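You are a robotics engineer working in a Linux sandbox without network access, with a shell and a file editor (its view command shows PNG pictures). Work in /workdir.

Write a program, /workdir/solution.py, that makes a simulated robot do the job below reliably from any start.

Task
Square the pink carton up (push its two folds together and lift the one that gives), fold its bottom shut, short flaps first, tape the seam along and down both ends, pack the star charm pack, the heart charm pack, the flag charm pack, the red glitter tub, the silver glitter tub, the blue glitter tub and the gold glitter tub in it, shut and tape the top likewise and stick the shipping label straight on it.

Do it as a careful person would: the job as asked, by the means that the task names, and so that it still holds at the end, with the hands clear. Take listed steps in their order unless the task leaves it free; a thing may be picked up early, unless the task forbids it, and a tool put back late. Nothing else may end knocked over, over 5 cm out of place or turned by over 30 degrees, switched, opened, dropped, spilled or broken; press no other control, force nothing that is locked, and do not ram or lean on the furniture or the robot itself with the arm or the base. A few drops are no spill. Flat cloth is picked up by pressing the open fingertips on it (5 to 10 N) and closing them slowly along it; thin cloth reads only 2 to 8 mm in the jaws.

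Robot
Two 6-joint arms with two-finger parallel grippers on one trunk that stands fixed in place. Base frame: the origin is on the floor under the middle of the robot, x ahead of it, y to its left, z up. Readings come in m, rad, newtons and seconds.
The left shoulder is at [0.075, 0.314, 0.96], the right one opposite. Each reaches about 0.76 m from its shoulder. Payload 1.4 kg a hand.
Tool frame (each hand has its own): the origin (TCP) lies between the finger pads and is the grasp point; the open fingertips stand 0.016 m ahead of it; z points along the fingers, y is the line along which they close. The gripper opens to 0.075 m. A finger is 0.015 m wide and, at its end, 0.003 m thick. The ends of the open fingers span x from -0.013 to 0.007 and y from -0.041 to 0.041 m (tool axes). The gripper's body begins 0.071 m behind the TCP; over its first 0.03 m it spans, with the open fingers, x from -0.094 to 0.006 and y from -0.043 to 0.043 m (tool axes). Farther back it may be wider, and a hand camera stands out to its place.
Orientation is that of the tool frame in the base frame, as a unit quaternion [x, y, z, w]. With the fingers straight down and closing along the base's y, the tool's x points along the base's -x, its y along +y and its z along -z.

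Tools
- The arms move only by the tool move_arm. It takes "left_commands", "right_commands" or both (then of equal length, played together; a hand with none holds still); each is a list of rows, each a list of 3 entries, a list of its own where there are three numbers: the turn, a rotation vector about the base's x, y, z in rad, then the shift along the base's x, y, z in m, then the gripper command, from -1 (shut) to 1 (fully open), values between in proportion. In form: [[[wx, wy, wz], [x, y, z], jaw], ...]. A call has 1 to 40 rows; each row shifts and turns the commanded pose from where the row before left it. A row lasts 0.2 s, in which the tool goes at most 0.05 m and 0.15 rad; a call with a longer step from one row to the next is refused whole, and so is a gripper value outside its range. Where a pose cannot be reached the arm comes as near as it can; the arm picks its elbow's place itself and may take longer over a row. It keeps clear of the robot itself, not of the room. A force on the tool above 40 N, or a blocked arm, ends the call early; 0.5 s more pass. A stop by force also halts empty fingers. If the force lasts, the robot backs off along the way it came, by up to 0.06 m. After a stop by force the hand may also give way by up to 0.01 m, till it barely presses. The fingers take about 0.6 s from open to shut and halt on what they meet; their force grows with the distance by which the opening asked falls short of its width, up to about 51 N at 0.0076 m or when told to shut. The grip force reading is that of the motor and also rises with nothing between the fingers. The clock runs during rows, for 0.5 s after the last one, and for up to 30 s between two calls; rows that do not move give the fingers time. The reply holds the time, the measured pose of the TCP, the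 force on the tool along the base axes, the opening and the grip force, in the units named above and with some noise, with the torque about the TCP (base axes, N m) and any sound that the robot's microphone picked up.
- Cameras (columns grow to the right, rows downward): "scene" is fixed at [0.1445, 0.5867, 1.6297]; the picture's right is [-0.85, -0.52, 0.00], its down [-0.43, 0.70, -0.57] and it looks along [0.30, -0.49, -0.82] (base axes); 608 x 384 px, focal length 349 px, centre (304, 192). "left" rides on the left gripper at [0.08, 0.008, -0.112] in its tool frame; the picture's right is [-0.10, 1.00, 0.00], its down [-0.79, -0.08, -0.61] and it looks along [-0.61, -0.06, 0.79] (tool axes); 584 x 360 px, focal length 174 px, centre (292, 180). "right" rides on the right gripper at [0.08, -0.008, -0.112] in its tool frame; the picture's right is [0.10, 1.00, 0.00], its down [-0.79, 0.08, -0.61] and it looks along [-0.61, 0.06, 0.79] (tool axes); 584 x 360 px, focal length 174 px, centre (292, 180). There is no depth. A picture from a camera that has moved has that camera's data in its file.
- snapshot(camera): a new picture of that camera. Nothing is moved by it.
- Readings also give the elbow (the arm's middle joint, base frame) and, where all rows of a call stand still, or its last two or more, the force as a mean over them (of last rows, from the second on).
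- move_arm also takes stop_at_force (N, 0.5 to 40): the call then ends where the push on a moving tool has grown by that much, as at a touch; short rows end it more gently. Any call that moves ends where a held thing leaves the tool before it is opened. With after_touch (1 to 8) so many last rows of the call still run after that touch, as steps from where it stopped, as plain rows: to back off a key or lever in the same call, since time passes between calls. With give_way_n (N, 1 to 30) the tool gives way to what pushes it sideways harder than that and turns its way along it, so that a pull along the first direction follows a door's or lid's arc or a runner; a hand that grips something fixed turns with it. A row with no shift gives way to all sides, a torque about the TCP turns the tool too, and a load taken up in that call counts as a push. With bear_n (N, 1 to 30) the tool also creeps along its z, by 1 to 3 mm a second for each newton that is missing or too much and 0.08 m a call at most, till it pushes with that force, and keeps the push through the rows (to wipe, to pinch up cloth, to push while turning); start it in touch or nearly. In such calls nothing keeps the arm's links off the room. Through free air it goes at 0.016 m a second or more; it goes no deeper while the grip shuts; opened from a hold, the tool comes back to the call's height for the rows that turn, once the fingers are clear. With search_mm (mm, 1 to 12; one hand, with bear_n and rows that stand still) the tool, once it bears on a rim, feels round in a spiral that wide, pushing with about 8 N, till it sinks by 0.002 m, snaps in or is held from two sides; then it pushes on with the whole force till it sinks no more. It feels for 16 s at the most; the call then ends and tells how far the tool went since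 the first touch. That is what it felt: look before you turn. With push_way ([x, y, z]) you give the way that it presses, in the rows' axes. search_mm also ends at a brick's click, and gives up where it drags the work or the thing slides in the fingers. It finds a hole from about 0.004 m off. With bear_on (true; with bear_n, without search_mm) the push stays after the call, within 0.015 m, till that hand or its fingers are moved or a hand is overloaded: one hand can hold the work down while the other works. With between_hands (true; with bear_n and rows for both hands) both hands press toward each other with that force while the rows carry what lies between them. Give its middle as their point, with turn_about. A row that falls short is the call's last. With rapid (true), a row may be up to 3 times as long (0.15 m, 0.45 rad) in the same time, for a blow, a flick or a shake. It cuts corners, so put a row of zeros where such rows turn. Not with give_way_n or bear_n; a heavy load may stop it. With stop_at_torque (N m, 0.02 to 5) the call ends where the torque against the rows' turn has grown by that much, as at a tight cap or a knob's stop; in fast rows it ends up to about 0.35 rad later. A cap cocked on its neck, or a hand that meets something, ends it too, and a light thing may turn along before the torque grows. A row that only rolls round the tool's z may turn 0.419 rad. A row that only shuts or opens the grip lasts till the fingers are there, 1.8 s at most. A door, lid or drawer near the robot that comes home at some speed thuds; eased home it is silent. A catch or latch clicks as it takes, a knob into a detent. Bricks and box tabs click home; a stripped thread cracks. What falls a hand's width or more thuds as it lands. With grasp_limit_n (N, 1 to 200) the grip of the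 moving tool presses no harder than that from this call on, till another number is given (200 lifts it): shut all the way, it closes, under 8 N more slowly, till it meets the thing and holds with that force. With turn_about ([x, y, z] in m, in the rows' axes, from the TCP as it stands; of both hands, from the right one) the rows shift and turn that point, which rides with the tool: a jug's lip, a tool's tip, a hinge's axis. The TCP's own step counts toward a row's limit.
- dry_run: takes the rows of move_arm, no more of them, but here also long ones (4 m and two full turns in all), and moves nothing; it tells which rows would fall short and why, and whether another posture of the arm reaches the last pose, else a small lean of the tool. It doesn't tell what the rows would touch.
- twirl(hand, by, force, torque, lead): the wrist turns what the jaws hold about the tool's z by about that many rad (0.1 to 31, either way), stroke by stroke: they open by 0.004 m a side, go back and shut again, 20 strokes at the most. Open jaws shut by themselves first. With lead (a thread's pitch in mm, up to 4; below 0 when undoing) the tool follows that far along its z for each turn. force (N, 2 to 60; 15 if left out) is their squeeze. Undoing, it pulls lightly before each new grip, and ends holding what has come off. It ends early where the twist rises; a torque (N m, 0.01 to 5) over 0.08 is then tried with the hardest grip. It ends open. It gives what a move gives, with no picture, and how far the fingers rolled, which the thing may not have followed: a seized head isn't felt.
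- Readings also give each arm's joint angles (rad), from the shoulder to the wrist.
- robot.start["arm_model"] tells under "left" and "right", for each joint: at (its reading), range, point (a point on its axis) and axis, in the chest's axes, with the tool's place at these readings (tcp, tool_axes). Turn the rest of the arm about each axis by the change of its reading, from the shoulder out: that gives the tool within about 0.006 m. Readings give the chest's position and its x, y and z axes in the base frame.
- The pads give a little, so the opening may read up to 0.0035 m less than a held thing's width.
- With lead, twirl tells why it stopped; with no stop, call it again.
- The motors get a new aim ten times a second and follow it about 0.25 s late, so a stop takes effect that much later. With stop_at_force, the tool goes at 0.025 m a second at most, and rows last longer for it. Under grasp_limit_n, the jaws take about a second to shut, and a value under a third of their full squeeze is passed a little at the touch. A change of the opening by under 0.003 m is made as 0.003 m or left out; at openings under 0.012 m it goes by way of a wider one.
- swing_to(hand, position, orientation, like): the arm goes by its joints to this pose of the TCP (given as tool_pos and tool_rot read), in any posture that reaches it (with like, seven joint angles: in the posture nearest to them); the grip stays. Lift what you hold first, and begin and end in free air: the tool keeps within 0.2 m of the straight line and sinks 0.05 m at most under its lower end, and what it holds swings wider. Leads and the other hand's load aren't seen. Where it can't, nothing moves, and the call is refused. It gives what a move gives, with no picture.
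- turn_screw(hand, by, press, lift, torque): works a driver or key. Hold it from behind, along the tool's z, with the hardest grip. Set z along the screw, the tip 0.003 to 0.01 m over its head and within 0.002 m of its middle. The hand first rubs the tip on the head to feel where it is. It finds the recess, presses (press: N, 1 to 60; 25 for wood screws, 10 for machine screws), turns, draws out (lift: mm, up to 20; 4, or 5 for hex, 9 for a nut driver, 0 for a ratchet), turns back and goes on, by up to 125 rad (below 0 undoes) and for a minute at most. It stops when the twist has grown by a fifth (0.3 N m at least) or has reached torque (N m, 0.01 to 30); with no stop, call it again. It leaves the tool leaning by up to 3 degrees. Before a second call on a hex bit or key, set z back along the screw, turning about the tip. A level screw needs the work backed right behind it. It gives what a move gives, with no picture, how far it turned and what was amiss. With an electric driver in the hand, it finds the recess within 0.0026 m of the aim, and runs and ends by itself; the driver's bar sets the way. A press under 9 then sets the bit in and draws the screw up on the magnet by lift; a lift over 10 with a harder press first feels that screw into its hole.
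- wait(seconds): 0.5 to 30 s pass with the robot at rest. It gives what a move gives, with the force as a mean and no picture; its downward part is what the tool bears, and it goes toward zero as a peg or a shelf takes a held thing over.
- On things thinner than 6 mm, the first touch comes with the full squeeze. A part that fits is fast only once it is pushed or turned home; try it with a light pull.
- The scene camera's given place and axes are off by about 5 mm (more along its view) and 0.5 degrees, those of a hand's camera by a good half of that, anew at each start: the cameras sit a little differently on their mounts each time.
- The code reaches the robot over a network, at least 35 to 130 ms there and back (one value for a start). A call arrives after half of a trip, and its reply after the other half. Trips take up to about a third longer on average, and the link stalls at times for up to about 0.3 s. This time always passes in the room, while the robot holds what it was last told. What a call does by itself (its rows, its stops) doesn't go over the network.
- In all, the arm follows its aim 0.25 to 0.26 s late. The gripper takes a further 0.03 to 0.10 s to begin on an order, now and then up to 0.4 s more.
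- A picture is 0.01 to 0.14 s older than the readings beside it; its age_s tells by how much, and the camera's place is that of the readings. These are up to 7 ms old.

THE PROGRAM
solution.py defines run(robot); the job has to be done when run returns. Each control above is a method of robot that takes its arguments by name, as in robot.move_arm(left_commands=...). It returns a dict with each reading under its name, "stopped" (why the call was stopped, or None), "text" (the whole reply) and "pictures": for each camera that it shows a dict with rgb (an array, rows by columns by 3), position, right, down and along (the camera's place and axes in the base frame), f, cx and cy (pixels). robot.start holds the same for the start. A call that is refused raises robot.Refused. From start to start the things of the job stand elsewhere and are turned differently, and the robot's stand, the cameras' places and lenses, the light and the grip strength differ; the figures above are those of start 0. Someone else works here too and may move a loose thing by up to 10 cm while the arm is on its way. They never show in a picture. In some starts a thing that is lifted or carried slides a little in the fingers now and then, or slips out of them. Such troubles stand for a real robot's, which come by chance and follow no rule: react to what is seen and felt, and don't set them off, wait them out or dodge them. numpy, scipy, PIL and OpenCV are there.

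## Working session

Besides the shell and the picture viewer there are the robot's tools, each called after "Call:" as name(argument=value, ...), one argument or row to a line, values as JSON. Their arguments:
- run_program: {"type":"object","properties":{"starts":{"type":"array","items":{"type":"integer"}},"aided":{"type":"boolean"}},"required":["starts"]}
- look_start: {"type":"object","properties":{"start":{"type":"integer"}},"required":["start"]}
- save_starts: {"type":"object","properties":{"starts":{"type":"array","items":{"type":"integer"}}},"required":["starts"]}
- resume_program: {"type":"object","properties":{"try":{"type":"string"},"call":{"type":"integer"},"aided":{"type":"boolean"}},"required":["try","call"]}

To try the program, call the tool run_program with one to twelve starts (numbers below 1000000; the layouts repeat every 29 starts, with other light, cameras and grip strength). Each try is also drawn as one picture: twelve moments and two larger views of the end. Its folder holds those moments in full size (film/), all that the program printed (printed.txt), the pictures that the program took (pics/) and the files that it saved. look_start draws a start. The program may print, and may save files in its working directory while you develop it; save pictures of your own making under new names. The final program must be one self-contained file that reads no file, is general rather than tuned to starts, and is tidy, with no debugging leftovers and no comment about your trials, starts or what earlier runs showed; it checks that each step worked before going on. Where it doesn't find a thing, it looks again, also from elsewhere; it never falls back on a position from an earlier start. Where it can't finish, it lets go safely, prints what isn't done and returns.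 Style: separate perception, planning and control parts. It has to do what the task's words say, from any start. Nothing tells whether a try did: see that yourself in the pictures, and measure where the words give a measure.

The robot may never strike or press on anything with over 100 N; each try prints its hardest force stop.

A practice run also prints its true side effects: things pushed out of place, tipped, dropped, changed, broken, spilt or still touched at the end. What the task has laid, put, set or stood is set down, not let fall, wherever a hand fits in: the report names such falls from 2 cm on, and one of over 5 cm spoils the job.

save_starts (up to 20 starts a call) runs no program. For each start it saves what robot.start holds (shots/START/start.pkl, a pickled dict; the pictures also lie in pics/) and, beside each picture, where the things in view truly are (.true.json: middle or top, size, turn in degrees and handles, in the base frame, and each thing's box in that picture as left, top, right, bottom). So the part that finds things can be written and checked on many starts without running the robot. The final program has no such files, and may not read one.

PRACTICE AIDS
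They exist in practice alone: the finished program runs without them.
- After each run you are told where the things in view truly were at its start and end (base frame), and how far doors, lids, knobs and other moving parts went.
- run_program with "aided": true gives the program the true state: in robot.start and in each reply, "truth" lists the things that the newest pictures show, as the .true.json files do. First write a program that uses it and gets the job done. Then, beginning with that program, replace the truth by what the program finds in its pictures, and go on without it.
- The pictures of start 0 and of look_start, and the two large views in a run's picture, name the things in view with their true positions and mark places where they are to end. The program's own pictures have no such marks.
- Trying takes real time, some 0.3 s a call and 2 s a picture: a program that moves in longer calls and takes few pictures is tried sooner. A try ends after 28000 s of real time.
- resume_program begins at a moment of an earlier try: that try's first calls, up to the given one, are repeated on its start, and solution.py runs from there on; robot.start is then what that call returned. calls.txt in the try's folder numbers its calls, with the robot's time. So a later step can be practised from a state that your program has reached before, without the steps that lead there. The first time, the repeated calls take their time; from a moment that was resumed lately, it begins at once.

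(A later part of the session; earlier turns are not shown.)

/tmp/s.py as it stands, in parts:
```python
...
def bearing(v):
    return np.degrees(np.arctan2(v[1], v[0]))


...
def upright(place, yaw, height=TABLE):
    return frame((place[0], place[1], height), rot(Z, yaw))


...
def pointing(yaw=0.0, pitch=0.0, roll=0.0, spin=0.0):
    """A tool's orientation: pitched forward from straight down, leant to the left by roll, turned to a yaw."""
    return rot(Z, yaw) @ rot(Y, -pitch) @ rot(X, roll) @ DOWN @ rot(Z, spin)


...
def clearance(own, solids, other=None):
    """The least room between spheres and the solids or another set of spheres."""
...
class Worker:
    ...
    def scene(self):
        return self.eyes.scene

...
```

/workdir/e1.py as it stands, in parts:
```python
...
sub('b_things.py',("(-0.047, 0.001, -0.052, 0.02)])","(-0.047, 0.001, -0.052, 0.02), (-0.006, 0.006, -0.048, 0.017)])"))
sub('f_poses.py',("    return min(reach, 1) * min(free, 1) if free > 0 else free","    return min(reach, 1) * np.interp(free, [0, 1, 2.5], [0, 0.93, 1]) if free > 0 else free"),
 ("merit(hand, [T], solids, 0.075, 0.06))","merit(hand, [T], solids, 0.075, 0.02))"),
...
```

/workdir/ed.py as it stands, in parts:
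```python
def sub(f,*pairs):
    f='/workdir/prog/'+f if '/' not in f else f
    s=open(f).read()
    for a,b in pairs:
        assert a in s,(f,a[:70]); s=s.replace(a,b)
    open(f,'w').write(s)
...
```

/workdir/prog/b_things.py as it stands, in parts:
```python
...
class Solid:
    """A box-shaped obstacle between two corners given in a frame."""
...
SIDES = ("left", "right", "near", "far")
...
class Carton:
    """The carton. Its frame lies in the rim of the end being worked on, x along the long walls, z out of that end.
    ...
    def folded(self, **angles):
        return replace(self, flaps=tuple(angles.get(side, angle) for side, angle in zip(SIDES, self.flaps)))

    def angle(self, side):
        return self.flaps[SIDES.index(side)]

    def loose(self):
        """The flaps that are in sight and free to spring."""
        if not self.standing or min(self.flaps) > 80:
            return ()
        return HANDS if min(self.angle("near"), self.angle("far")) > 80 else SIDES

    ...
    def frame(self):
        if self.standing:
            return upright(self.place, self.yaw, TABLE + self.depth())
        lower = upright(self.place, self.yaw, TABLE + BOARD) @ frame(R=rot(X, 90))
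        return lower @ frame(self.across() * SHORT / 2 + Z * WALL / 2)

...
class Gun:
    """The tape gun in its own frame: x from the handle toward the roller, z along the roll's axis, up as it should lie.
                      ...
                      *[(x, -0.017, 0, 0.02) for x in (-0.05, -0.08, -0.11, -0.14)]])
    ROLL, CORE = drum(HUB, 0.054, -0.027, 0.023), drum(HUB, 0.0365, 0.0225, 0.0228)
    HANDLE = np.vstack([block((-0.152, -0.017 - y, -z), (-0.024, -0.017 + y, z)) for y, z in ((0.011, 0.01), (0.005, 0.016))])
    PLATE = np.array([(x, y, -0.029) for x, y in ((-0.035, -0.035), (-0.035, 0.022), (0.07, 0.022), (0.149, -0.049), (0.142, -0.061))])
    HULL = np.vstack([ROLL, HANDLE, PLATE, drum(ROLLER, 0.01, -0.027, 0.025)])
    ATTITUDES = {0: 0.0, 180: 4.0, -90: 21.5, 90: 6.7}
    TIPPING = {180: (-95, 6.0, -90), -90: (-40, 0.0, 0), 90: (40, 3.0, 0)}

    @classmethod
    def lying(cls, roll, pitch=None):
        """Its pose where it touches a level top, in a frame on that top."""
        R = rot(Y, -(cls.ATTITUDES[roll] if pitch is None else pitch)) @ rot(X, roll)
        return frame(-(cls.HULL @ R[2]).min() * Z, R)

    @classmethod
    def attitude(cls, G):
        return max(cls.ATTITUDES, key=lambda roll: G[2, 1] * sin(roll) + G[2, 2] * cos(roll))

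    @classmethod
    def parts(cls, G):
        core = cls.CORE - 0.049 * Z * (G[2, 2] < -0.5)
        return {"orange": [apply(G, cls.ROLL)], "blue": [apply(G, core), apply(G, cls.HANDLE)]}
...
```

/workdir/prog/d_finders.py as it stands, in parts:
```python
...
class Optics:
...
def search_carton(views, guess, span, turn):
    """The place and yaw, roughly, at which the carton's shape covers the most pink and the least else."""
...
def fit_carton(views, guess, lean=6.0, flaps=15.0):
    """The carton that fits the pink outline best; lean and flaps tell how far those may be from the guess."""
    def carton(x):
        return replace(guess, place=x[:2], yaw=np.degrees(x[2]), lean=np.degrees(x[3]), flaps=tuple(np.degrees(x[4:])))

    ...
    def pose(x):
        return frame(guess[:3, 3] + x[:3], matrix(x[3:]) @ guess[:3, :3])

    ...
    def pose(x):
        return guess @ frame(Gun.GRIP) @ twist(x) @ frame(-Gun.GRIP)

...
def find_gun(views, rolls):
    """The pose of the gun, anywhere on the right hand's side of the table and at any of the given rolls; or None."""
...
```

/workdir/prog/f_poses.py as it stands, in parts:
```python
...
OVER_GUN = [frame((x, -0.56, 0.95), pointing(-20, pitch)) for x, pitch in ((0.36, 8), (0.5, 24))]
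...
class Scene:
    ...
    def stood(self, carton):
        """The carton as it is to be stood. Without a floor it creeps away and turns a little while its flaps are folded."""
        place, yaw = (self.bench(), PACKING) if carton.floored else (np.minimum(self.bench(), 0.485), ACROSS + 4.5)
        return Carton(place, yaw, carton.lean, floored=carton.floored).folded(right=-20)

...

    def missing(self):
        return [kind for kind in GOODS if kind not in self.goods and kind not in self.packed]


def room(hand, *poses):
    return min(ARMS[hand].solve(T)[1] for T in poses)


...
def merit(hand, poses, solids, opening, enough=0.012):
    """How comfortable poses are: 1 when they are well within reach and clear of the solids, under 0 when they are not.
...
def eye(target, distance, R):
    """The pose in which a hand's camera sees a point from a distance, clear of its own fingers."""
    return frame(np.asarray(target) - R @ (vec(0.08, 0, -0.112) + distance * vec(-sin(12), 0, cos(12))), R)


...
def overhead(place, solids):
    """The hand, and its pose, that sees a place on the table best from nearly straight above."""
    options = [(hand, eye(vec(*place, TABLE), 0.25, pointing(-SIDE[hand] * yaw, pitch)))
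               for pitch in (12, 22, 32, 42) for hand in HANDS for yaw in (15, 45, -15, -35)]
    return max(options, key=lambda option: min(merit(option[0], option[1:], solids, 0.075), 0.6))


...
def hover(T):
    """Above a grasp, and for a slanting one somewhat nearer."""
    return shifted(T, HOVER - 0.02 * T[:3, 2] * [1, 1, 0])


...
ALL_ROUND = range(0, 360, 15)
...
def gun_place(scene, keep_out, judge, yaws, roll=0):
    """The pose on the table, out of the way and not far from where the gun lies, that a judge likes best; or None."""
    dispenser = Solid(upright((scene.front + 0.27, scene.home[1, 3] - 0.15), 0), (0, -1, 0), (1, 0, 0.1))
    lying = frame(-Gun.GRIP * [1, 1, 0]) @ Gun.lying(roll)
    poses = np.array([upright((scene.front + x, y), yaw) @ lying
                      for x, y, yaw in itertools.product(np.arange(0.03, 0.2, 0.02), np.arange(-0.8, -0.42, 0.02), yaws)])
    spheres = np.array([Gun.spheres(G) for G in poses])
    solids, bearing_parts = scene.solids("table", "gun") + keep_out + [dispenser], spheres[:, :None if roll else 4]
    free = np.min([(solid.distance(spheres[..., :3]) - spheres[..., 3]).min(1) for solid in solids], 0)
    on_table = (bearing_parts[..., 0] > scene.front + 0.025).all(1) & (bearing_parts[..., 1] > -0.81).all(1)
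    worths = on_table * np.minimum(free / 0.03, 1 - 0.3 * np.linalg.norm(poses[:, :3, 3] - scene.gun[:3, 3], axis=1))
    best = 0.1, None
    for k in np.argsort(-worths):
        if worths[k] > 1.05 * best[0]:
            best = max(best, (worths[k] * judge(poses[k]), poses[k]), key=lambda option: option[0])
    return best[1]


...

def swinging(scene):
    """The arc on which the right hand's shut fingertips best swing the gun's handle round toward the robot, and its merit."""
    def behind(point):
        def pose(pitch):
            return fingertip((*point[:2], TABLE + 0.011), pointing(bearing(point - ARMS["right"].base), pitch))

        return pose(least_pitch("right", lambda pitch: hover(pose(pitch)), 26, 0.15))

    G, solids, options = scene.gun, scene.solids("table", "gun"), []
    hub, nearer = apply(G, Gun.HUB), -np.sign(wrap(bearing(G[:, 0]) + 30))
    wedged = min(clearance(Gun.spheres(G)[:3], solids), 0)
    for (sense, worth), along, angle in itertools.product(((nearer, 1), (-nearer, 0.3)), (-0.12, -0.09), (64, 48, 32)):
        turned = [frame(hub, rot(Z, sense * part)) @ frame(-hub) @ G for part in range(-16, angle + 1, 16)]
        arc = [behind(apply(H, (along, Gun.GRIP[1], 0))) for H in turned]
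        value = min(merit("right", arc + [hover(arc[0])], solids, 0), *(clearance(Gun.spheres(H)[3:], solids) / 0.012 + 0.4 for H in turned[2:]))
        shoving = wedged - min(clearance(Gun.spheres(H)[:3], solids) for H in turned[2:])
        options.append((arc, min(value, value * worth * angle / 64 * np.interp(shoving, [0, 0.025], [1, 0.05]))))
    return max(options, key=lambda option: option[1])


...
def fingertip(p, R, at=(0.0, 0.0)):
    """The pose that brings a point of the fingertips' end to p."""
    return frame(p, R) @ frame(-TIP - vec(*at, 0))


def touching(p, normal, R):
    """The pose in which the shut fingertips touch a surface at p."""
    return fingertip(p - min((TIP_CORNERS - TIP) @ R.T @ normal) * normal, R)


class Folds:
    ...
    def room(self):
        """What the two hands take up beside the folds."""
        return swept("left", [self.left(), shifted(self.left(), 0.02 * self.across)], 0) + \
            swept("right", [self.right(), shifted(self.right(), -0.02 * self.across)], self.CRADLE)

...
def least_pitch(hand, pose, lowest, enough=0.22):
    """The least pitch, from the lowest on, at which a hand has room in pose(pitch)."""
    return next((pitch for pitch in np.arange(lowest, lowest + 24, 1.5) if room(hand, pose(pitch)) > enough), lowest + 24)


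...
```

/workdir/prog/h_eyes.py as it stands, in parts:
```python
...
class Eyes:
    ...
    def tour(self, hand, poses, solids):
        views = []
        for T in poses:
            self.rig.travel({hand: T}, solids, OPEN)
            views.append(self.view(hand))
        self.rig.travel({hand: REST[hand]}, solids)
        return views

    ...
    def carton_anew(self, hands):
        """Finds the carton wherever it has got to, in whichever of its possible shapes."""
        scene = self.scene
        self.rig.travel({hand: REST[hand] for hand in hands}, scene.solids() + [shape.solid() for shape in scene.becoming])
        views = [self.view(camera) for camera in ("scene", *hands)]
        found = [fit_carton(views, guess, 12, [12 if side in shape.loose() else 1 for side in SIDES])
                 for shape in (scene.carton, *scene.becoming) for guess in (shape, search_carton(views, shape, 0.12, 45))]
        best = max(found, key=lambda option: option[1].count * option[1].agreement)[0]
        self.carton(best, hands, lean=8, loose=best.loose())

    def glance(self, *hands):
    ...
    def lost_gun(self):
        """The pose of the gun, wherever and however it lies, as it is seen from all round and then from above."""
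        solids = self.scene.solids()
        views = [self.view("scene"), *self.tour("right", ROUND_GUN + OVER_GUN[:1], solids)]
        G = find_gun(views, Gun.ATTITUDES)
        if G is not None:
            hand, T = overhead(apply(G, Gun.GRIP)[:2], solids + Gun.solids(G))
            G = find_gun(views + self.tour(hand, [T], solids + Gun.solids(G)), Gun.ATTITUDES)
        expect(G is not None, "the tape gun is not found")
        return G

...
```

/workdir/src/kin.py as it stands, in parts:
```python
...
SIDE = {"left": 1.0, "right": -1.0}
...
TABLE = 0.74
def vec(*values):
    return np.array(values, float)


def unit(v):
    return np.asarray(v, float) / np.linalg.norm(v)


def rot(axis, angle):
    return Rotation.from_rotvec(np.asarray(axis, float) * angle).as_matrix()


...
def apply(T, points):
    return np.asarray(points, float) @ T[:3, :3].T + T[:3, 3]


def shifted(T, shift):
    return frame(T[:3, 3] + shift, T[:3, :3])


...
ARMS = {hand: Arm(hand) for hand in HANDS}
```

```bash
cd /workdir; awk '/^class Carton/,/^class Gun/' prog/b_things.py | head -90; grep -n "^def search_carton" -A22 prog/d_finders.py; grep -n "^def flap_angle" -A22 prog/d_finders.py; cat prog/k_turn.py | sed -n 8,76p; grep -n "^class Solid\|^Solid" -A16 prog/*.py | cut -d- -f3- | head -24; grep -n "def pointing" -A4 prog/a_geometry.py; sed -n 80,110p prog/h_eyes.py
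```

```text
class Carton:
    """The carton. Its frame lies in the rim of the end being worked on, x along the long walls, z out of that end.

    Standing, that end is up and `place` is under its middle; lying, it faces the robot at a yaw of -90 and `place`
    is the middle of the lower wall. `lean` is how far the short walls are from square, nearly 90 when it is flat.
    """

    place: tuple
    yaw: float
    lean: float = 0.0
    standing: bool = True
    floored: bool = False
    flaps: tuple = (0.0, 0.0, 0.0, 0.0)

    def folded(self, **angles):
        return replace(self, flaps=tuple(angles.get(side, angle) for side, angle in zip(SIDES, self.flaps)))

    def angle(self, side):
        return self.flaps[SIDES.index(side)]

    def loose(self):
        """The flaps that are in sight and free to spring."""
        if not self.standing or min(self.flaps) > 80:
            return ()
        return HANDS if min(self.angle("near"), self.angle("far")) > 80 else SIDES

    def across(self):
        return vec(sin(self.lean), cos(self.lean), 0)

    def depth(self):
        return WALL + (BOARD / 2 if self.floored else FLAP)

    def frame(self):
        if self.standing:
            return upright(self.place, self.yaw, TABLE + self.depth())
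        lower = upright(self.place, self.yaw, TABLE + BOARD) @ frame(R=rot(X, 90))
        return lower @ frame(self.across() * SHORT / 2 + Z * WALL / 2)

    def hinge(self, side):
        """The frame of a wall's upper hinge in the carton's own: y out of the wall, z along the open flap."""
        sign = 1 if side in ("left", "far") else -1
        if side in ("left", "right"):
            return frame(sign * (self.across() * SHORT / 2 + BOARD / 2 * Y), axes(Z, y=sign * Y))
        normal = sign * np.cross(self.across(), Z)
        return frame(sign * LONG / 2 * X + BOARD / 2 * normal - 0.004 * Z, axes(Z, y=normal))

    def flap(self, side, angle=None):
        """The frame of a flap folded inward by an angle: y out of its outer face, z from its hinge to its edge."""
        return self.frame() @ self.hinge(side) @ frame(R=rot(X, self.angle(side) if angle is None else angle))

    def parts(self):
        """The corners of the walls, of the flaps at the working end and of those at the other, four of each."""
        walls, upper, lower, whole = [], [], [], self.frame()
        for side, angle in zip(SIDES, self.flaps):
            hinge = whole @ self.hinge(side)
            half, height = (LONG / 2, WALL) if side in ("left", "right") else (SHORT / 2, WALL - 0.008)
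            flap = block((SLOT - half, -BOARD / 2, 0), (half - SLOT, BOARD / 2, FLAP))
            walls.append(apply(hinge, block((-half, -BOARD / 2, -height), (half, BOARD / 2, 0))))
            upper.append(apply(hinge @ frame(R=rot(X, angle)), flap))
            lower.append(apply(hinge @ frame(-height * Z, rot(X, 90 if self.floored else 180)), flap))
        return walls + upper + lower

    def upper_face(self):
        """The faces that are up while the carton lies flat."""
        return [part[[2, 3, 6, 7]] for part in self.parts()[::2]]

    def solid(self):
        """A box round the carton; a little wider where it stands open, as a hand may catch under a flap."""
        points = apply(inv(self.frame()), np.vstack(self.parts()))
        margin = vec(0.012, 0.012, 0) * (min(self.flaps) < -20)
        return Solid(self.frame(), points.min(0) - margin, points.max(0) + margin)


def disc(u, v):
    return np.hypot(u, v)


def square(u, v):
    return np.maximum(abs(u), abs(v))


def oblong(u, v):
    return np.maximum(abs(u) - 0.015, abs(v))


@dataclass(frozen=True)
class Kind:
    """A thing that is known by its top: its height, half its width, and rings (from, to, colour) round its middle."""

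    name: str
127:def search_carton(views, guess, span, turn):
128-    """The place and yaw, roughly, at which the carton's shape covers the most pink and the least else."""
129-    masks = []
130-    for view in views:
131-        pink = view.layer("pink")[0] * view.clear
132-        masks.append(cv2.resize(2 * pink - view.clear, None, fx=0.25, fy=0.25, interpolation=cv2.INTER_AREA) / (pink.sum() + 500))
133-    best = -np.inf, guess
134-    for yaw in guess.yaw + np.arange(-turn, turn + 1, 7.5):
135-        corners = np.vstack(replace(guess, yaw=yaw).parts())
136-        for shift in grid((-span, -span), (span + 0.001, span + 0.001), 0.0, 0.02).reshape(-1, 3):
137-            score = 0
138-            for view, mask in zip(views, masks):
139-                hull = cv2.convexHull((view.project(corners + shift).clip(-2e4, 2e4) * 4).astype(np.int32))
140-                score += mask[cv2.fillConvexPoly(np.zeros(mask.shape, np.uint8), hull, 1, shift=4) > 0].sum()
141-            if score > best[0]:
142-                best = score, replace(guess, place=guess.place + shift[:2], yaw=yaw)
143-    return best[1]
144-
145-
146-def fit_carton(views, guess, lean=6.0, flaps=15.0):
147-    """The carton that fits the pink outline best; lean and flaps tell how far those may be from the guess."""
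148-    def carton(x):
149-        return replace(guess, place=x[:2], yaw=np.degrees(x[2]), lean=np.degrees(x[3]), flaps=tuple(np.degrees(x[4:])))
158:def flap_angle(views, carton, side, expected):
159-    """The angle at which the edges of a flap, whose cut faces stand out pale, lie best on edges in the pictures.
160-
161-    The views may differ by a few degrees; of two angles that fit about as well, the one nearer the expected is taken.
162-    """
163-    half, angles = (LONG if side in HANDS else SHORT) / 2 - SLOT, np.arange(-45, 96, 1.5)
164-    edges = [(x, 0, FLAP) for x in np.linspace(0.004 - half, half - 0.004, 30)]
165-    edges += [(x, BOARD / 2, z) for x in (-half, half) for z in np.linspace(0.025, FLAP - 0.004, 8)]
166-    points, score = np.array([apply(carton.flap(side, angle), edges) for angle in angles]), -8 * ramp(abs(angles - 2 - expected), 0, 25)
167-    for view in views:
168-        pixels = view.project(points)
169-        match = ((sample(view.edges(), pixels) - 0.4) * (sample(view.clear, pixels) > 0.99)).sum(1)
170-        score = score + maximum_filter1d(match, 5) + 0.3 * match
171-    return angles[score.argmax()] - 2
172-
173-
174-def tape_cover(sights):
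175-    """The shares of the seam and of the upper parts of the near and the far wall that are seen to be under tape.
176-
177-    A sight is a view and the carton as it stands in that view.
178-    """
179-    seam = [(x, y, BOARD / 2) for x in np.linspace(-0.1, 0.1, 21) for y in (-0.004, 0.004)]
180-    near, far = ([(end * (LONG / 2 + BOARD), 0, -z) for z in np.linspace(0.008, 0.032, 7)] for end in (-1, 1))
class Turner(Worker):
    """Pinches the carton between both hands to turn it round on the table, and to lay it on its side.

    From the yaw HANDOVER on, the right hand can get at the carton's farther end.
    """

    FORCE, HANDOVER = 12.0, -57.0

    def close(self, pinch):
        rig, carton = self.rig, self.scene.carton
        ready = {hand: T for hand, (T, _) in pinch.poses(carton, 0.025).items()}
        self.go({hand: shifted(T, 0.05 * Z) for hand, T in ready.items()}, SHUT)
        self.eyes.check_unmoved(*HANDS)
        rig.track(ready, speed=0.1)
        rig.track({hand: T for hand, (T, _) in pinch.poses(carton, 0.006).items()}, speed=0.06)
        pinch.half += self.lead(pinch.poses(carton))

    def lead(self, *stages, down=0.0, speed=0.08):
        """Takes the pinch through stages; returns how much farther apart than planned each hand stays."""
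        rig = self.rig
        rig.move({hand: [(stage[hand][0], -self.FORCE * stage[hand][1] - down * Z) for stage in stages] for hand in HANDS},
                 speed=speed, turn=0.5)
        wider = np.mean([rig.lag(hand) @ stages[-1][hand][1] for hand in HANDS])
        expect(abs(wider) < 0.014, "the carton has slipped from between the hands")
        for hand, (T, normal) in stages[-1].items():
            rig.hands[hand].aim = shifted(T, wider * normal)
        rig.correct(*HANDS, gain=0.6)
        return wider

    def part(self, stage):
        self.rig.relax()
        self.rig.move({hand: [shifted(T, 0.004 * normal), shifted(T, 0.03 * normal), shifted(T, 0.04 * normal + 0.06 * Z)]
                       for hand, (T, normal) in stage.items()}, speed=0.1)

    def drag(self, pinch, goal):
        carton, self.scene.becoming = self.scene.carton, (goal,)
        for shares in ((0.15, 0.3), (0.5, 0.7), (0.85, 1.0)):
            self.lead(*(pinch.poses(partway(carton, goal, s)) for s in shares), down=0.7)
        self.scene.carton = goal

    def swivel(self, yaw):
        """Turns the carton that stands at a slant, and draws it onto the bench."""
        scene, pinch = self.scene, Pinch(ends=False)
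        self.close(pinch)
        self.drag(pinch, replace(scene.carton, place=scene.bench() - [0.01, 0], yaw=yaw))
        self.part(pinch.poses(scene.carton))
        expect(self.eyes.carton(scene.carton, lean=2, loose=scene.carton.loose()).yaw < yaw + 6, "the carton did not turn")

    def lay_down(self):
        """Lays the carton on its side, with its open top toward the robot."""
        scene, pinch = self.scene, Pinch(ends=True)
        if not scene.carton.standing:
            return
        if scene.carton.yaw > self.HANDOVER + 6:
            self.swivel(self.HANDOVER)
        self.close(pinch)
        self.drag(pinch, replace(scene.carton, place=scene.bench(), yaw=ACROSS))
        carton, tilt = scene.carton, Pinch.CARRIED
        lying = Carton(vec(max(0.48, scene.front + 0.17), carton.place[1]), ACROSS, -carton.lean, standing=False, floored=True)
        foot = replace(carton, place=lying.place - (WALL / 2 + FLAP + SHORT / 2 + BOARD) * vec(-sin(ACROSS), cos(ACROSS)))
        scene.becoming = foot, lying
        self.lead(pinch.poses(carton, lift=0.025), speed=0.05)
        for s in (1 / 3, 2 / 3, 1):
            self.lead(pinch.poses(partway(carton, foot, s), tilt=s * tilt, lift=0.018))
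        self.lead(pinch.poses(foot, tilt=tilt), speed=0.04)
        for tilts in ((52, 58), (65, 72), (79, 85), (90,)):
            self.lead(*(pinch.poses(foot, tilt=tilt) for tilt in tilts), down=1.5, speed=0.05)
        self.part(pinch.poses(foot, tilt=90))
        self.eyes.carton(lying, lean=3)
prog/b_things.py:39:class Solid:
    """A box-shaped obstacle between two corners given in a frame."""

    def __init__(self, T, low, high):
        self.pose, self.back, self.low, self.high = T, inv(T), np.array(low, float), np.array(high, float)

    def corners(self):
        return apply(self.pose, block(self.low, self.high))

    def distance(self, points):
        p = apply(self.back, points)
        beyond = np.maximum(self.low - p, p - self.high)
        return np.linalg.norm(np.maximum(beyond, 0), axis=-1) + np.minimum(beyond.max(-1), 0)


LONG, SHORT, WALL, FLAP, BOARD, SLOT = 0.22, 0.15, 0.102, 0.076, 0.0037, 0.003
SIDES = ("left", "right", "near", "far")
104:def pointing(yaw=0.0, pitch=0.0, roll=0.0, spin=0.0):
105-    """A tool's orientation: pitched forward from straight down, leant to the left by roll, turned to a yaw."""
106-    return rot(Z, yaw) @ rot(Y, -pitch) @ rot(X, roll) @ DOWN @ rot(Z, spin)
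107-
108-
        """The carton as seen from where the hands are now, or None if it isn't about where it was."""
        self.latest = [self.view(camera) for camera in ("scene", *hands)]
        carton, fit = fit_carton(self.latest, self.scene.carton, 0, 3)
        return carton if fit.agreement > 0.38 else None

    def follow_goods(self):
        """Notes where goods near the carton now stand if the latest views show them moved; tells whether any were."""
        scene, moved = self.scene, False
        views = [view.without(scene.carton.parts()) for view in self.latest]
        for kind, thing in list(scene.goods.items()):
            taken = [other.place for other in (scene.label, *scene.goods.values()) if other is not thing]
            near = clearance(footprint(thing), scene.working_room()) < 0.11 and not thing.fallen
            if near and find_thing(views, kind, thing.place - 0.02, thing.place + 0.02, taken)[1] < 0.55:
                seen, score = find_thing(views, kind, thing.place - 0.1, thing.place + 0.1, taken)
                if score > 0.72:
                    scene.goods[kind], moved = seen, True
        return moved

    def check_unmoved(self, *hands):
        """Makes sure, before the hands touch the carton, that it and the goods near it still stand where they did."""
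        carton = self.glance(*hands)
        expect(carton is not None and np.linalg.norm(carton.place - self.scene.carton.place) < 0.012, "the carton has been moved")
        expect(not self.follow_goods(), "some of the goods have been moved")

    def goods(self, kinds):
        """Looks for goods whose place is not known: on the table, in the open carton, and lastly for any that have fallen over."""
        def lost():
            return [kind for kind in kinds if kind in scene.missing()]

        scene = self.scene
        for kind in kinds:
```

```bash
cd /workdir && grep -n "^def fit_gun\|^def find_gun\|^def gun_near\|^GUN_AREA\|^TABLE_AREA" prog/*.py; awk '/^def fit_gun/,/^def gun_in_hand/' prog/d_finders.py; cat dev.py | head -70; cat ed.py
```

```text
prog/d_finders.py:194:def fit_gun(views, guess):
prog/d_finders.py:215:def gun_near(views, guess):
prog/d_finders.py:239:def find_gun(views, rolls):
prog/d_finders.py:261:TABLE_AREA = (0.17, -0.95), (0.9, 0.6)
def fit_gun(views, guess):
    """The pose of the gun on the table, from the outlines of its roll and handle."""
    def pose(x):
        return frame(guess[:3, 3] + x[:3], matrix(x[3:]) @ guess[:3, :3])

    slack = 1e-4 if Gun.attitude(guess) == 0 else 0.02
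    prior, poses = spread(0.012, 0.012, 1e-4, slack, slack, 0.12), [view.pose for view in views]
    return pose(fit_outline(lambda x: (Gun.parts(pose(x)), poses), np.zeros(6), prior, past_plate(views, guess), (14, 9, 6, 4, 3)).values)


def gun_areas(views, G):
    """For the roll and the handle of a gun in a pose, the area that is in sight and the area that has the gun's colours."""
    areas = np.full((2, 2), 1e-9)
    for view in past_plate(views, G):
        local, coloured = inv(view.pose) @ G, np.maximum(view.layer("orange")[0], view.layer("blue")[0])
        for sums, part in zip(areas.T, (Gun.ROLL, Gun.HANDLE)):
            mask = view.silhouette([apply(local, part)]) * view.clear
            sums += vec(mask.sum(), (mask * coloured).sum()) * (local[2, 3] / view.f) ** 2
    return areas


def gun_near(views, guess):
    """The pose of the gun if views show it about where it is thought to lie, else None."""
    G = fit_gun(views, fit_gun(views, guess))
    seen, coloured = gun_areas(views, G)
    return G if (coloured > seen * (0.4, 0.7)).all() and seen.min() > 1.5e-4 else None


def gun_in_hand(view, guess):
"""development harness: logging, checkpoints, resume"""
import sys,os,glob,pickle,time,traceback,json
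sys.path.insert(0,'/workdir/prog')
from z_job import *
import z_job,h_eyes,d_finders
np.set_printoptions(precision=3,suppress=True,linewidth=220)
I=lambda v,k=1:'('+','.join(str(int(round(x*k))) for x in v)+')'
def startno(): return int(os.getcwd().split('start')[-1].split('_')[0])
class Proxy:
    def __init__(s,robot): s.r=robot; s.start=robot.start; s.Refused=robot.Refused; s.n=0; s.truth={}; s.fresh={}; s.note(robot.start); s.after=None
    def note(s,reply):
        for t in reply.get('truth') or []: s.truth[t['name']]=t; s.fresh[t['name']]=t
    def __getattr__(s,name):
        def call(**k):
            s.n+=1; reply=getattr(s.r,name)(**k)
            if name=='snapshot': s.note(reply)
            else:
                s.fresh={}
                ex={k:v for k,v in reply.items() if v and ('reach' in k or not k.startswith(('left','right','chest','time','text','truth','pictures','stops so far')))}
                if ex: print('      !',str(ex)[:170])
            return reply
        return call
def told(T):
    o=[]
    for k,t in T.items():
        if k=='pink carton': o.append(f"C{I(t['centre'],1e3)} y{t['yaw']:.0f} t{t['tilt']}")
        elif k=='shipping label' and not(t['tilt']==0 and t['centre'][2]==0.815): o.append(f"L{I(t['centre'],1e3)} y{t['yaw']:.0f} t{t['tilt']}")
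        elif 'carton' in k and abs(t.get('now',0))>2.5: o.append(''.join(w[0] for w in k.split()[2:])+f"={t['now']:.0f}")
    return ' '.join(sorted(o))
def carton_error(c,T):
    f=T.get('pink carton')
    if not f: return ''
    ws=[w.mean(0) for w in c.parts()[:2]]; e=min((w-f['centre'] for w in ws),key=np.linalg.norm)
    return f"err{I(e,1e3)} {wrap(c.yaw-f['yaw'],180):.1f}"
def show(c): return f"{I(c.place,1e3)} y{c.yaw:.0f} l{c.lean:.0f} f{I(c.flaps)}"
class Dev:
    def __init__(s,robot,verbose=(),peek=(),limit=1e9):
        s.limit=limit
        s.robot=Proxy(robot); s.verbose,s.peek=verbose,peek; s.step=''; s.done=[]; s.k=0; s.saved=[]
        state=None
        if robot.start['time']>0.5:
            for f in sorted(glob.glob(f'/workdir/runs/*_start{startno()}*/ck_*.pkl')):
                t=float(f.split('_')[-1][:-4])
                if abs(t-robot.start['time'])<0.4:
                    c=pickle.load(open(f,'rb'))
                    if all(gap(c['read'][h],read_pose(robot.start,h))[0]<0.002 for h in HANDS): state=c
            if not state: raise SystemExit('no checkpoint')
            s.robot.start=dict(robot.start,pictures=state['pictures']); s.robot.n=state['n']; s.done=state['done']; s.robot.truth=state['truth']
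        s.pictures={h:{k:v for k,v in p.items() if k!='rgb'} for h,p in s.robot.start['pictures'].items()}
        s.job=job=Job(s.robot)
        if state:
            job.rig.hands=state['hands']
            for h in HANDS: ARMS[h].base=job.rig.hands[h].arm.base; job.rig.hands[h].arm=ARMS[h]
            pass; job.eyes.optics=state['optics']; job.eyes.scene=state['scene']
            for name,d in state['own'].items(): (job if name=='job' else getattr(job,name)).__dict__.update(d)
        s.hook()
    def log(s,tag):
        rig=s.job.rig; t=f"[{rig.now['time']:.0f}] {tag}"
        for h in s.moved:
            t+=f" {h[0]}{I(rig.pose(h)[:3,3],1e3)} e{I(rig.lag(h),1e3)} F{I(rig.now[h+'_contact_force'])} w{rig.opening(h)*1e3:.0f}"
        g=s.robot.fresh.get('blue tape gun'); H=s.job.gunner.held
        if g and H is not None:
            G=rig.pose('right')@inv(H); t+=f" G{I(G[:3,3]-g['centre'],1e3)} R{I(apply(inv(s.job.eyes.scene.carton.frame())@G,Gun.ROLLER),1e3)}"
            import gt; Gt=gt.true_gun(g,G)[0]; t+=f" dG{I(gt.delta(G,Gt)[1])} Rt{I(apply(inv(s.job.eyes.scene.carton.frame())@Gt,Gun.ROLLER),1e3)}"
        print(t,'|',told(s.robot.fresh),flush=True)
    def hook(s):
        rig,eyes=s.job.rig,s.job.eyes; move,view=rig.move,eyes.view
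        def init(e,why):
            Exception.__init__(e,why); print(f'\n## TROUBLE call {s.robot.n} t={rig.now["time"]:.0f} {s.step}:',why[:120],[f'{f.name}:{f.lineno}' for f in traceback.extract_stack() if '/prog/' in f.filename][1:6],flush=True)
        Trouble.__init__=init
def sub(f,*pairs):
    f='/workdir/prog/'+f if '/' not in f else f
    s=open(f).read()
    for a,b in pairs:
        assert a in s,(f,a[:70]); s=s.replace(a,b)
    open(f,'w').write(s)
def between(f,a,b,new):
    f='/workdir/prog/'+f if '/' not in f else f
    s=open(f).read(); i=s.index(a); j=s.index(b,i+1) if b else len(s)
    open(f,'w').write(s[:i]+new+s[j:])
```

```bash
cd /workdir && sed -n 232,260p prog/d_finders.py; cat t88.py 2>/dev/null | head -30; cat t89.py | head -30
```

```text
def colour_share(views, colour, points):
    """For each of the points, the share of the views that show a colour there, among those that see it."""
    pixels = [view.project(points) for view in views]
    seen = np.array([sample(view.clear, at) > 0.99 for view, at in zip(views, pixels)])
    return (seen * [sample(view.layer(colour)[0], at) for view, at in zip(views, pixels)]).sum(0) / (seen.sum(0) + 0.3)


def find_gun(views, rolls):
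    """The pose of the gun, anywhere on the right hand's side of the table and at any of the given rolls; or None."""
    middle = vec(-0.095, Gun.GRIP[1], 0)
    handle = middle + np.outer(np.linspace(-0.05, 0.04, 7), X)
    rim = [Gun.HUB + 0.045 * vec(cos(angle), sin(angle), 0) for angle in range(30, 151, 20)]
    spots = grid((0.2, -0.9), (0.78, -0.05), TABLE + 0.026, 0.008).reshape(-1, 3)
    spots, found = spots[np.argsort(-colour_share(views, "blue", spots))[:250]], []
    for roll in rolls:
        turned = [upright((0, 0), yaw) @ Gun.lying(roll) for yaw in range(0, 360, 6)]
        poses = np.array([shifted(G, (spot - apply(G, middle)) * [1, 1, 0]) for G in turned for spot in spots])
        blue, orange = (colour_share(views, colour, points @ poses[:, :3, :3].swapaxes(1, 2) + poses[:, None, :3, 3]).mean(1)
                        for colour, points in (("blue", handle), ("orange", rim)))
        score = blue * (0.4 + orange)
        for _ in range(4):
            best = poses[score.argmax()]
            found.append(fit_gun(views, fit_gun(views, best)))
            score[np.linalg.norm((poses - best)[:, :3] @ vec(0.06, 0, 0, 1), axis=1) < 0.03] = 0
    areas = [gun_areas(views, G).sum(1) for G in found]
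    G, (seen, coloured) = max(zip(found, areas), key=lambda option: option[1] @ (-0.5, 1))
    return G if coloured > max(0.5 * seen, 0.003) else None


from dry import *
def bend_in(self):
    rig,scene=self.rig,self.scene
    R=splaying(scene.carton,0)[0][:3,:3]
    def pose(c,angle,up=0):
        edge=apply(c.flap('left',angle),(0,0,0.075))-0.06*c.frame()[:3,0]
        return frame(edge-0.007*R[:,0]+0.004*R[:,2]+up*Z,R)
    self.go({'left':pose(scene.carton,0,0.04)},SHUT)
    c=self.eyes.glance('left') or scene.carton
    rig.track({'left':pose(c,0,0.012)},speed=0.1)
    for a in (6,12,18): rig.track({'left':(pose(c,a),-2*R[:,0]*-1)},speed=0.05)
    rig.relax('left'); rig.move({'left':[pose(c,5,0.01),pose(c,5,0.05)]},speed=0.1)
    self.jammed=False
if __name__=='__main__':
  for n in map(int,sys.argv[1:]):
    for h in HANDS: ARMS[h].base=Arm(h).base
    r=Fake(n); job=r.job=Job(r); oracle(job,n); job.eyes.survey(); sc=job.eyes.scene; sc.goods={}
    for yaw,dx in ((0,0),(-12,0.02)):
      for f in (Folder.splay,bend_in):
        c=sc.stood(replace(sc.carton,lean=0.0,floored=True)); sc.carton=replace(c,yaw=c.yaw+yaw,place=c.place+[dx,0]).folded(near=-8,far=-8,left=3,right=-17)
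        job.folder.splay=partial(f,job.folder); job.folder.jammed=True; r.worst={}
        job.folder.draw_back(); print(n,f.__name__,', '.join(f'{k} {v:.3f}@{w}' for k,(v,w) in r.worst.items()))
    job.folder.jammed=True; del job.folder.splay; job.folder.fold_short_flaps()
from dry import *
import probe78
for n,w in ((176,2),(181,7)):
    for h in HANDS: ARMS[h].base=Arm(h).base
    r=Fake(w)
    def hook(job):
        r.job=job; oracle(job,w); job.eyes.carton_anew=lambda h:None; job.gunner.retrieve=lambda k:None
    probe78.run(r,n,hook)
```

```bash
cd /workdir && cp -r prog prog_b10 && cat > e79.py <<'E'
from ed import *
sub('f_poses.py',
('''    def missing(self):''','''    def far_corner(self):
        """The table's far right corner, which is kept clear of because low things that stand there are hard to see."""
        return Solid(upright((self.front + 0.27, self.home[1, 3] - 0.15), 0), (0, -1, 0), (1, 0, 0.1))

    def missing(self):'''),
('''    dispenser = Solid(upright((scene.front + 0.27, scene.home[1, 3] - 0.15), 0), (0, -1, 0), (1, 0, 0.1))
''',''),
('''keep_out + [dispenser],''','''keep_out + [scene.far_corner()],'''),
('''    options = [(hand, eye(vec(*place, TABLE), 0.25, pointing(-SIDE[hand] * yaw, pitch)))
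               for pitch in (12, 22, 32, 42) for hand in HANDS for yaw in (15, 45, -15, -35)]
''','''    options = [(hand, eye(vec(*place, TABLE), distance, pointing(-SIDE[hand] * yaw, pitch)))
               for pitch, distance in ((12, 0.25), (22, 0.25), (32, 0.25), (42, 0.25), (48, 0.32))
               for hand in HANDS for yaw in (15, 45, -15, -35)]
'''),
('''        def pose(pitch):
            return fingertip((*point[:2], TABLE + 0.011), pointing(bearing(point - ARMS["right"].base), pitch))

        return pose(least_pitch("right", lambda pitch: hover(pose(pitch)), 26, 0.15))
''','''        poses = (fingertip((*point[:2], TABLE + 0.011), reaching_out(point, pitch)) for pitch in (26, 32, 38, 44))
        return max(poses, key=lambda T: min(room("right", T, hover(T)), 0.15))
'''),
('''def swinging(scene):''','''def reaching_out(point, pitch):
    """The right hand's orientation when it points away from its shoulder at a point."""
    return pointing(bearing(point - ARMS["right"].base), pitch)


def dragging(scene):
    """The poses between which the right fingertips, bearing on the gun's roll, best draw it onto the open table; or None.

    A gun that stands on edge is thus pulled over, if it can be, to the side on which it should lie.
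    """
    G, solids = scene.gun, scene.solids("table", "gun")
    hub, spheres = apply(G, Gun.HUB), Gun.spheres(G)
    top, wanted = vec(*hub[:2], apply(G, Gun.ROLL)[:, 2].max()), vec(max(scene.front + 0.11, 0.45), -0.46, hub[2])
    if Gun.on_edge(G):
        options = [(side * 0.08 * G[:3, 2] * [1, 1, 0], 0.0, worth) for side, worth in ((-1, 0.12), (1, 0.04))]
    else:
        options = [(way * rot(Z, yaw)[:, 0], 0.025, 0.0) for yaw in ALL_ROUND for way in (0.04, 0.08, 0.12)]
    gains = [worth + np.linalg.norm(wanted - hub) - np.linalg.norm(wanted - hub - shift) for shift, _, worth in options]
    for gain, (shift, behind, _) in sorted(zip(gains, options), key=lambda option: -option[0]):
        shoving = max(min(clearance(spheres, [solid]), 0) - clearance(spheres + share * vec(*shift, 0), [solid])
                      for solid in solids + [scene.far_corner()] for share in (0.5, 1))
        if gain > 0.025 and shoving < 0.004 and hub[0] + shift[0] > scene.front + 0.07:
            for pitch in (25, 35, 45, 12):
                start = touching(top - behind * unit(shift), Z, reaching_out(hub, pitch))
                poses = [shifted(start, share * shift + height * Z) for share in (0, 1) for height in (0, 0.04)]
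                if merit("right", poses, solids, 0) > 0:
                    return poses[::2]
    return None


def swinging(scene):'''),
('''    G, solids, options = scene.gun, scene.solids("table", "gun"), []
    hub, nearer''','''    G, solids, options = scene.gun, scene.solids("table", "gun"), []
    hub, nearer'''),
('''        return Carton(place, yaw, carton.lean, floored=carton.floored).folded(right=-20)''',
 '''        return Carton(place, yaw, carton.lean, floored=carton.floored).folded(right=-20, near=carton.angle("far"), far=carton.angle("near"))'''),
)
sub('b_things.py',
('''    @classmethod
    def parts(cls, G):''','''    @classmethod
    def on_edge(cls, G):
        return abs(cls.attitude(G)) == 90

    @classmethod
    def parts(cls, G):'''),
('''    def across(self):''','''    def toppled(self):
        """The standing carton as it lies, roughly, when it has fallen over its right wall."""
        return replace(self, place=self.place - 0.11 * self.frame()[:2, 1], standing=False).folded(left=10, right=0)

    def across(self):'''))
sub('h_eyes.py',
('''        found = [fit_carton(views, guess, 12, [12 if side in shape.loose() else 1 for side in SIDES])
                 for shape in (scene.carton, *scene.becoming) for guess in (shape, search_carton(views, shape, 0.12, 45))]
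        best = max(found, key=lambda option: option[1].count * option[1].agreement)[0]
        self.carton(best, hands, lean=8, loose=best.loose())
''','''        best, fit = best_carton(views, (scene.carton, *scene.becoming))
        if fit.agreement < 0.7 and best.standing and not best.floored:
            best, fit = max((best, fit), best_carton(views, [scene.carton.toppled()]), key=lambda found: found[1].worth())
        self.carton(best, hands, lean=8, loose=best.loose())
'''),
('''            G = find_gun(views + self.tour(hand, [T], solids + Gun.solids(G)), Gun.ATTITUDES)''',
 '''            poses = [T] if room(hand, T) > 0.05 else OVER_GUN[1:]
            G = find_gun(views + self.tour(hand if len(poses) else "right", poses, solids + Gun.solids(G)), Gun.ATTITUDES)'''))
E
grep -n "Fit\b" prog/*.py | head; grep -n "class Fit" -A10 prog/c_sight.py; sed -n 146,157p prog/d_finders.py; grep -n "stood(" prog/*.py
```

```text
prog/c_sight.py:241:class Fit:
prog/c_sight.py:285:    return Fit(values, np.linalg.inv(hessian), met / max(seen, 1), int(met))
241:class Fit:
242-    values: np.ndarray
243-    covariance: np.ndarray
244-    agreement: float
245-    count: int
246-
247-
248-def fit_outline(model, start, covariance, views, reaches, wobble=(0.001, 0.002)):
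249-    """Fits the values of a model to the outlines in several views, with a Gaussian prior.
250-
251-    model(values) gives the convex parts by colour and the pose of each view's camera. Each camera may also be off by
def fit_carton(views, guess, lean=6.0, flaps=15.0):
    """The carton that fits the pink outline best; lean and flaps tell how far those may be from the guess."""
    def carton(x):
        return replace(guess, place=x[:2], yaw=np.degrees(x[2]), lean=np.degrees(x[3]), flaps=tuple(np.degrees(x[4:])))

    start = np.r_[guess.place, np.radians([guess.yaw, guess.lean, *guess.flaps])]
    prior = spread(0.02, 0.02, np.radians([8, lean, *np.broadcast_to(flaps, 4)]) + 1e-4)
    poses = [view.pose for view in views]
    fit = fit_outline(lambda x: ({"pink": carton(x).parts()}, poses), start, prior, views, (20, 14, 9, 6, 4, 3), (0.0015, 0.004))
    return carton(fit.values), fit


prog/f_poses.py:59:    def stood(self, carton):
prog/j_folds.py:90:        goal = self.scene.stood(lying)
prog/j_folds.py:102:        stood = self.scene.stood(carton)
```

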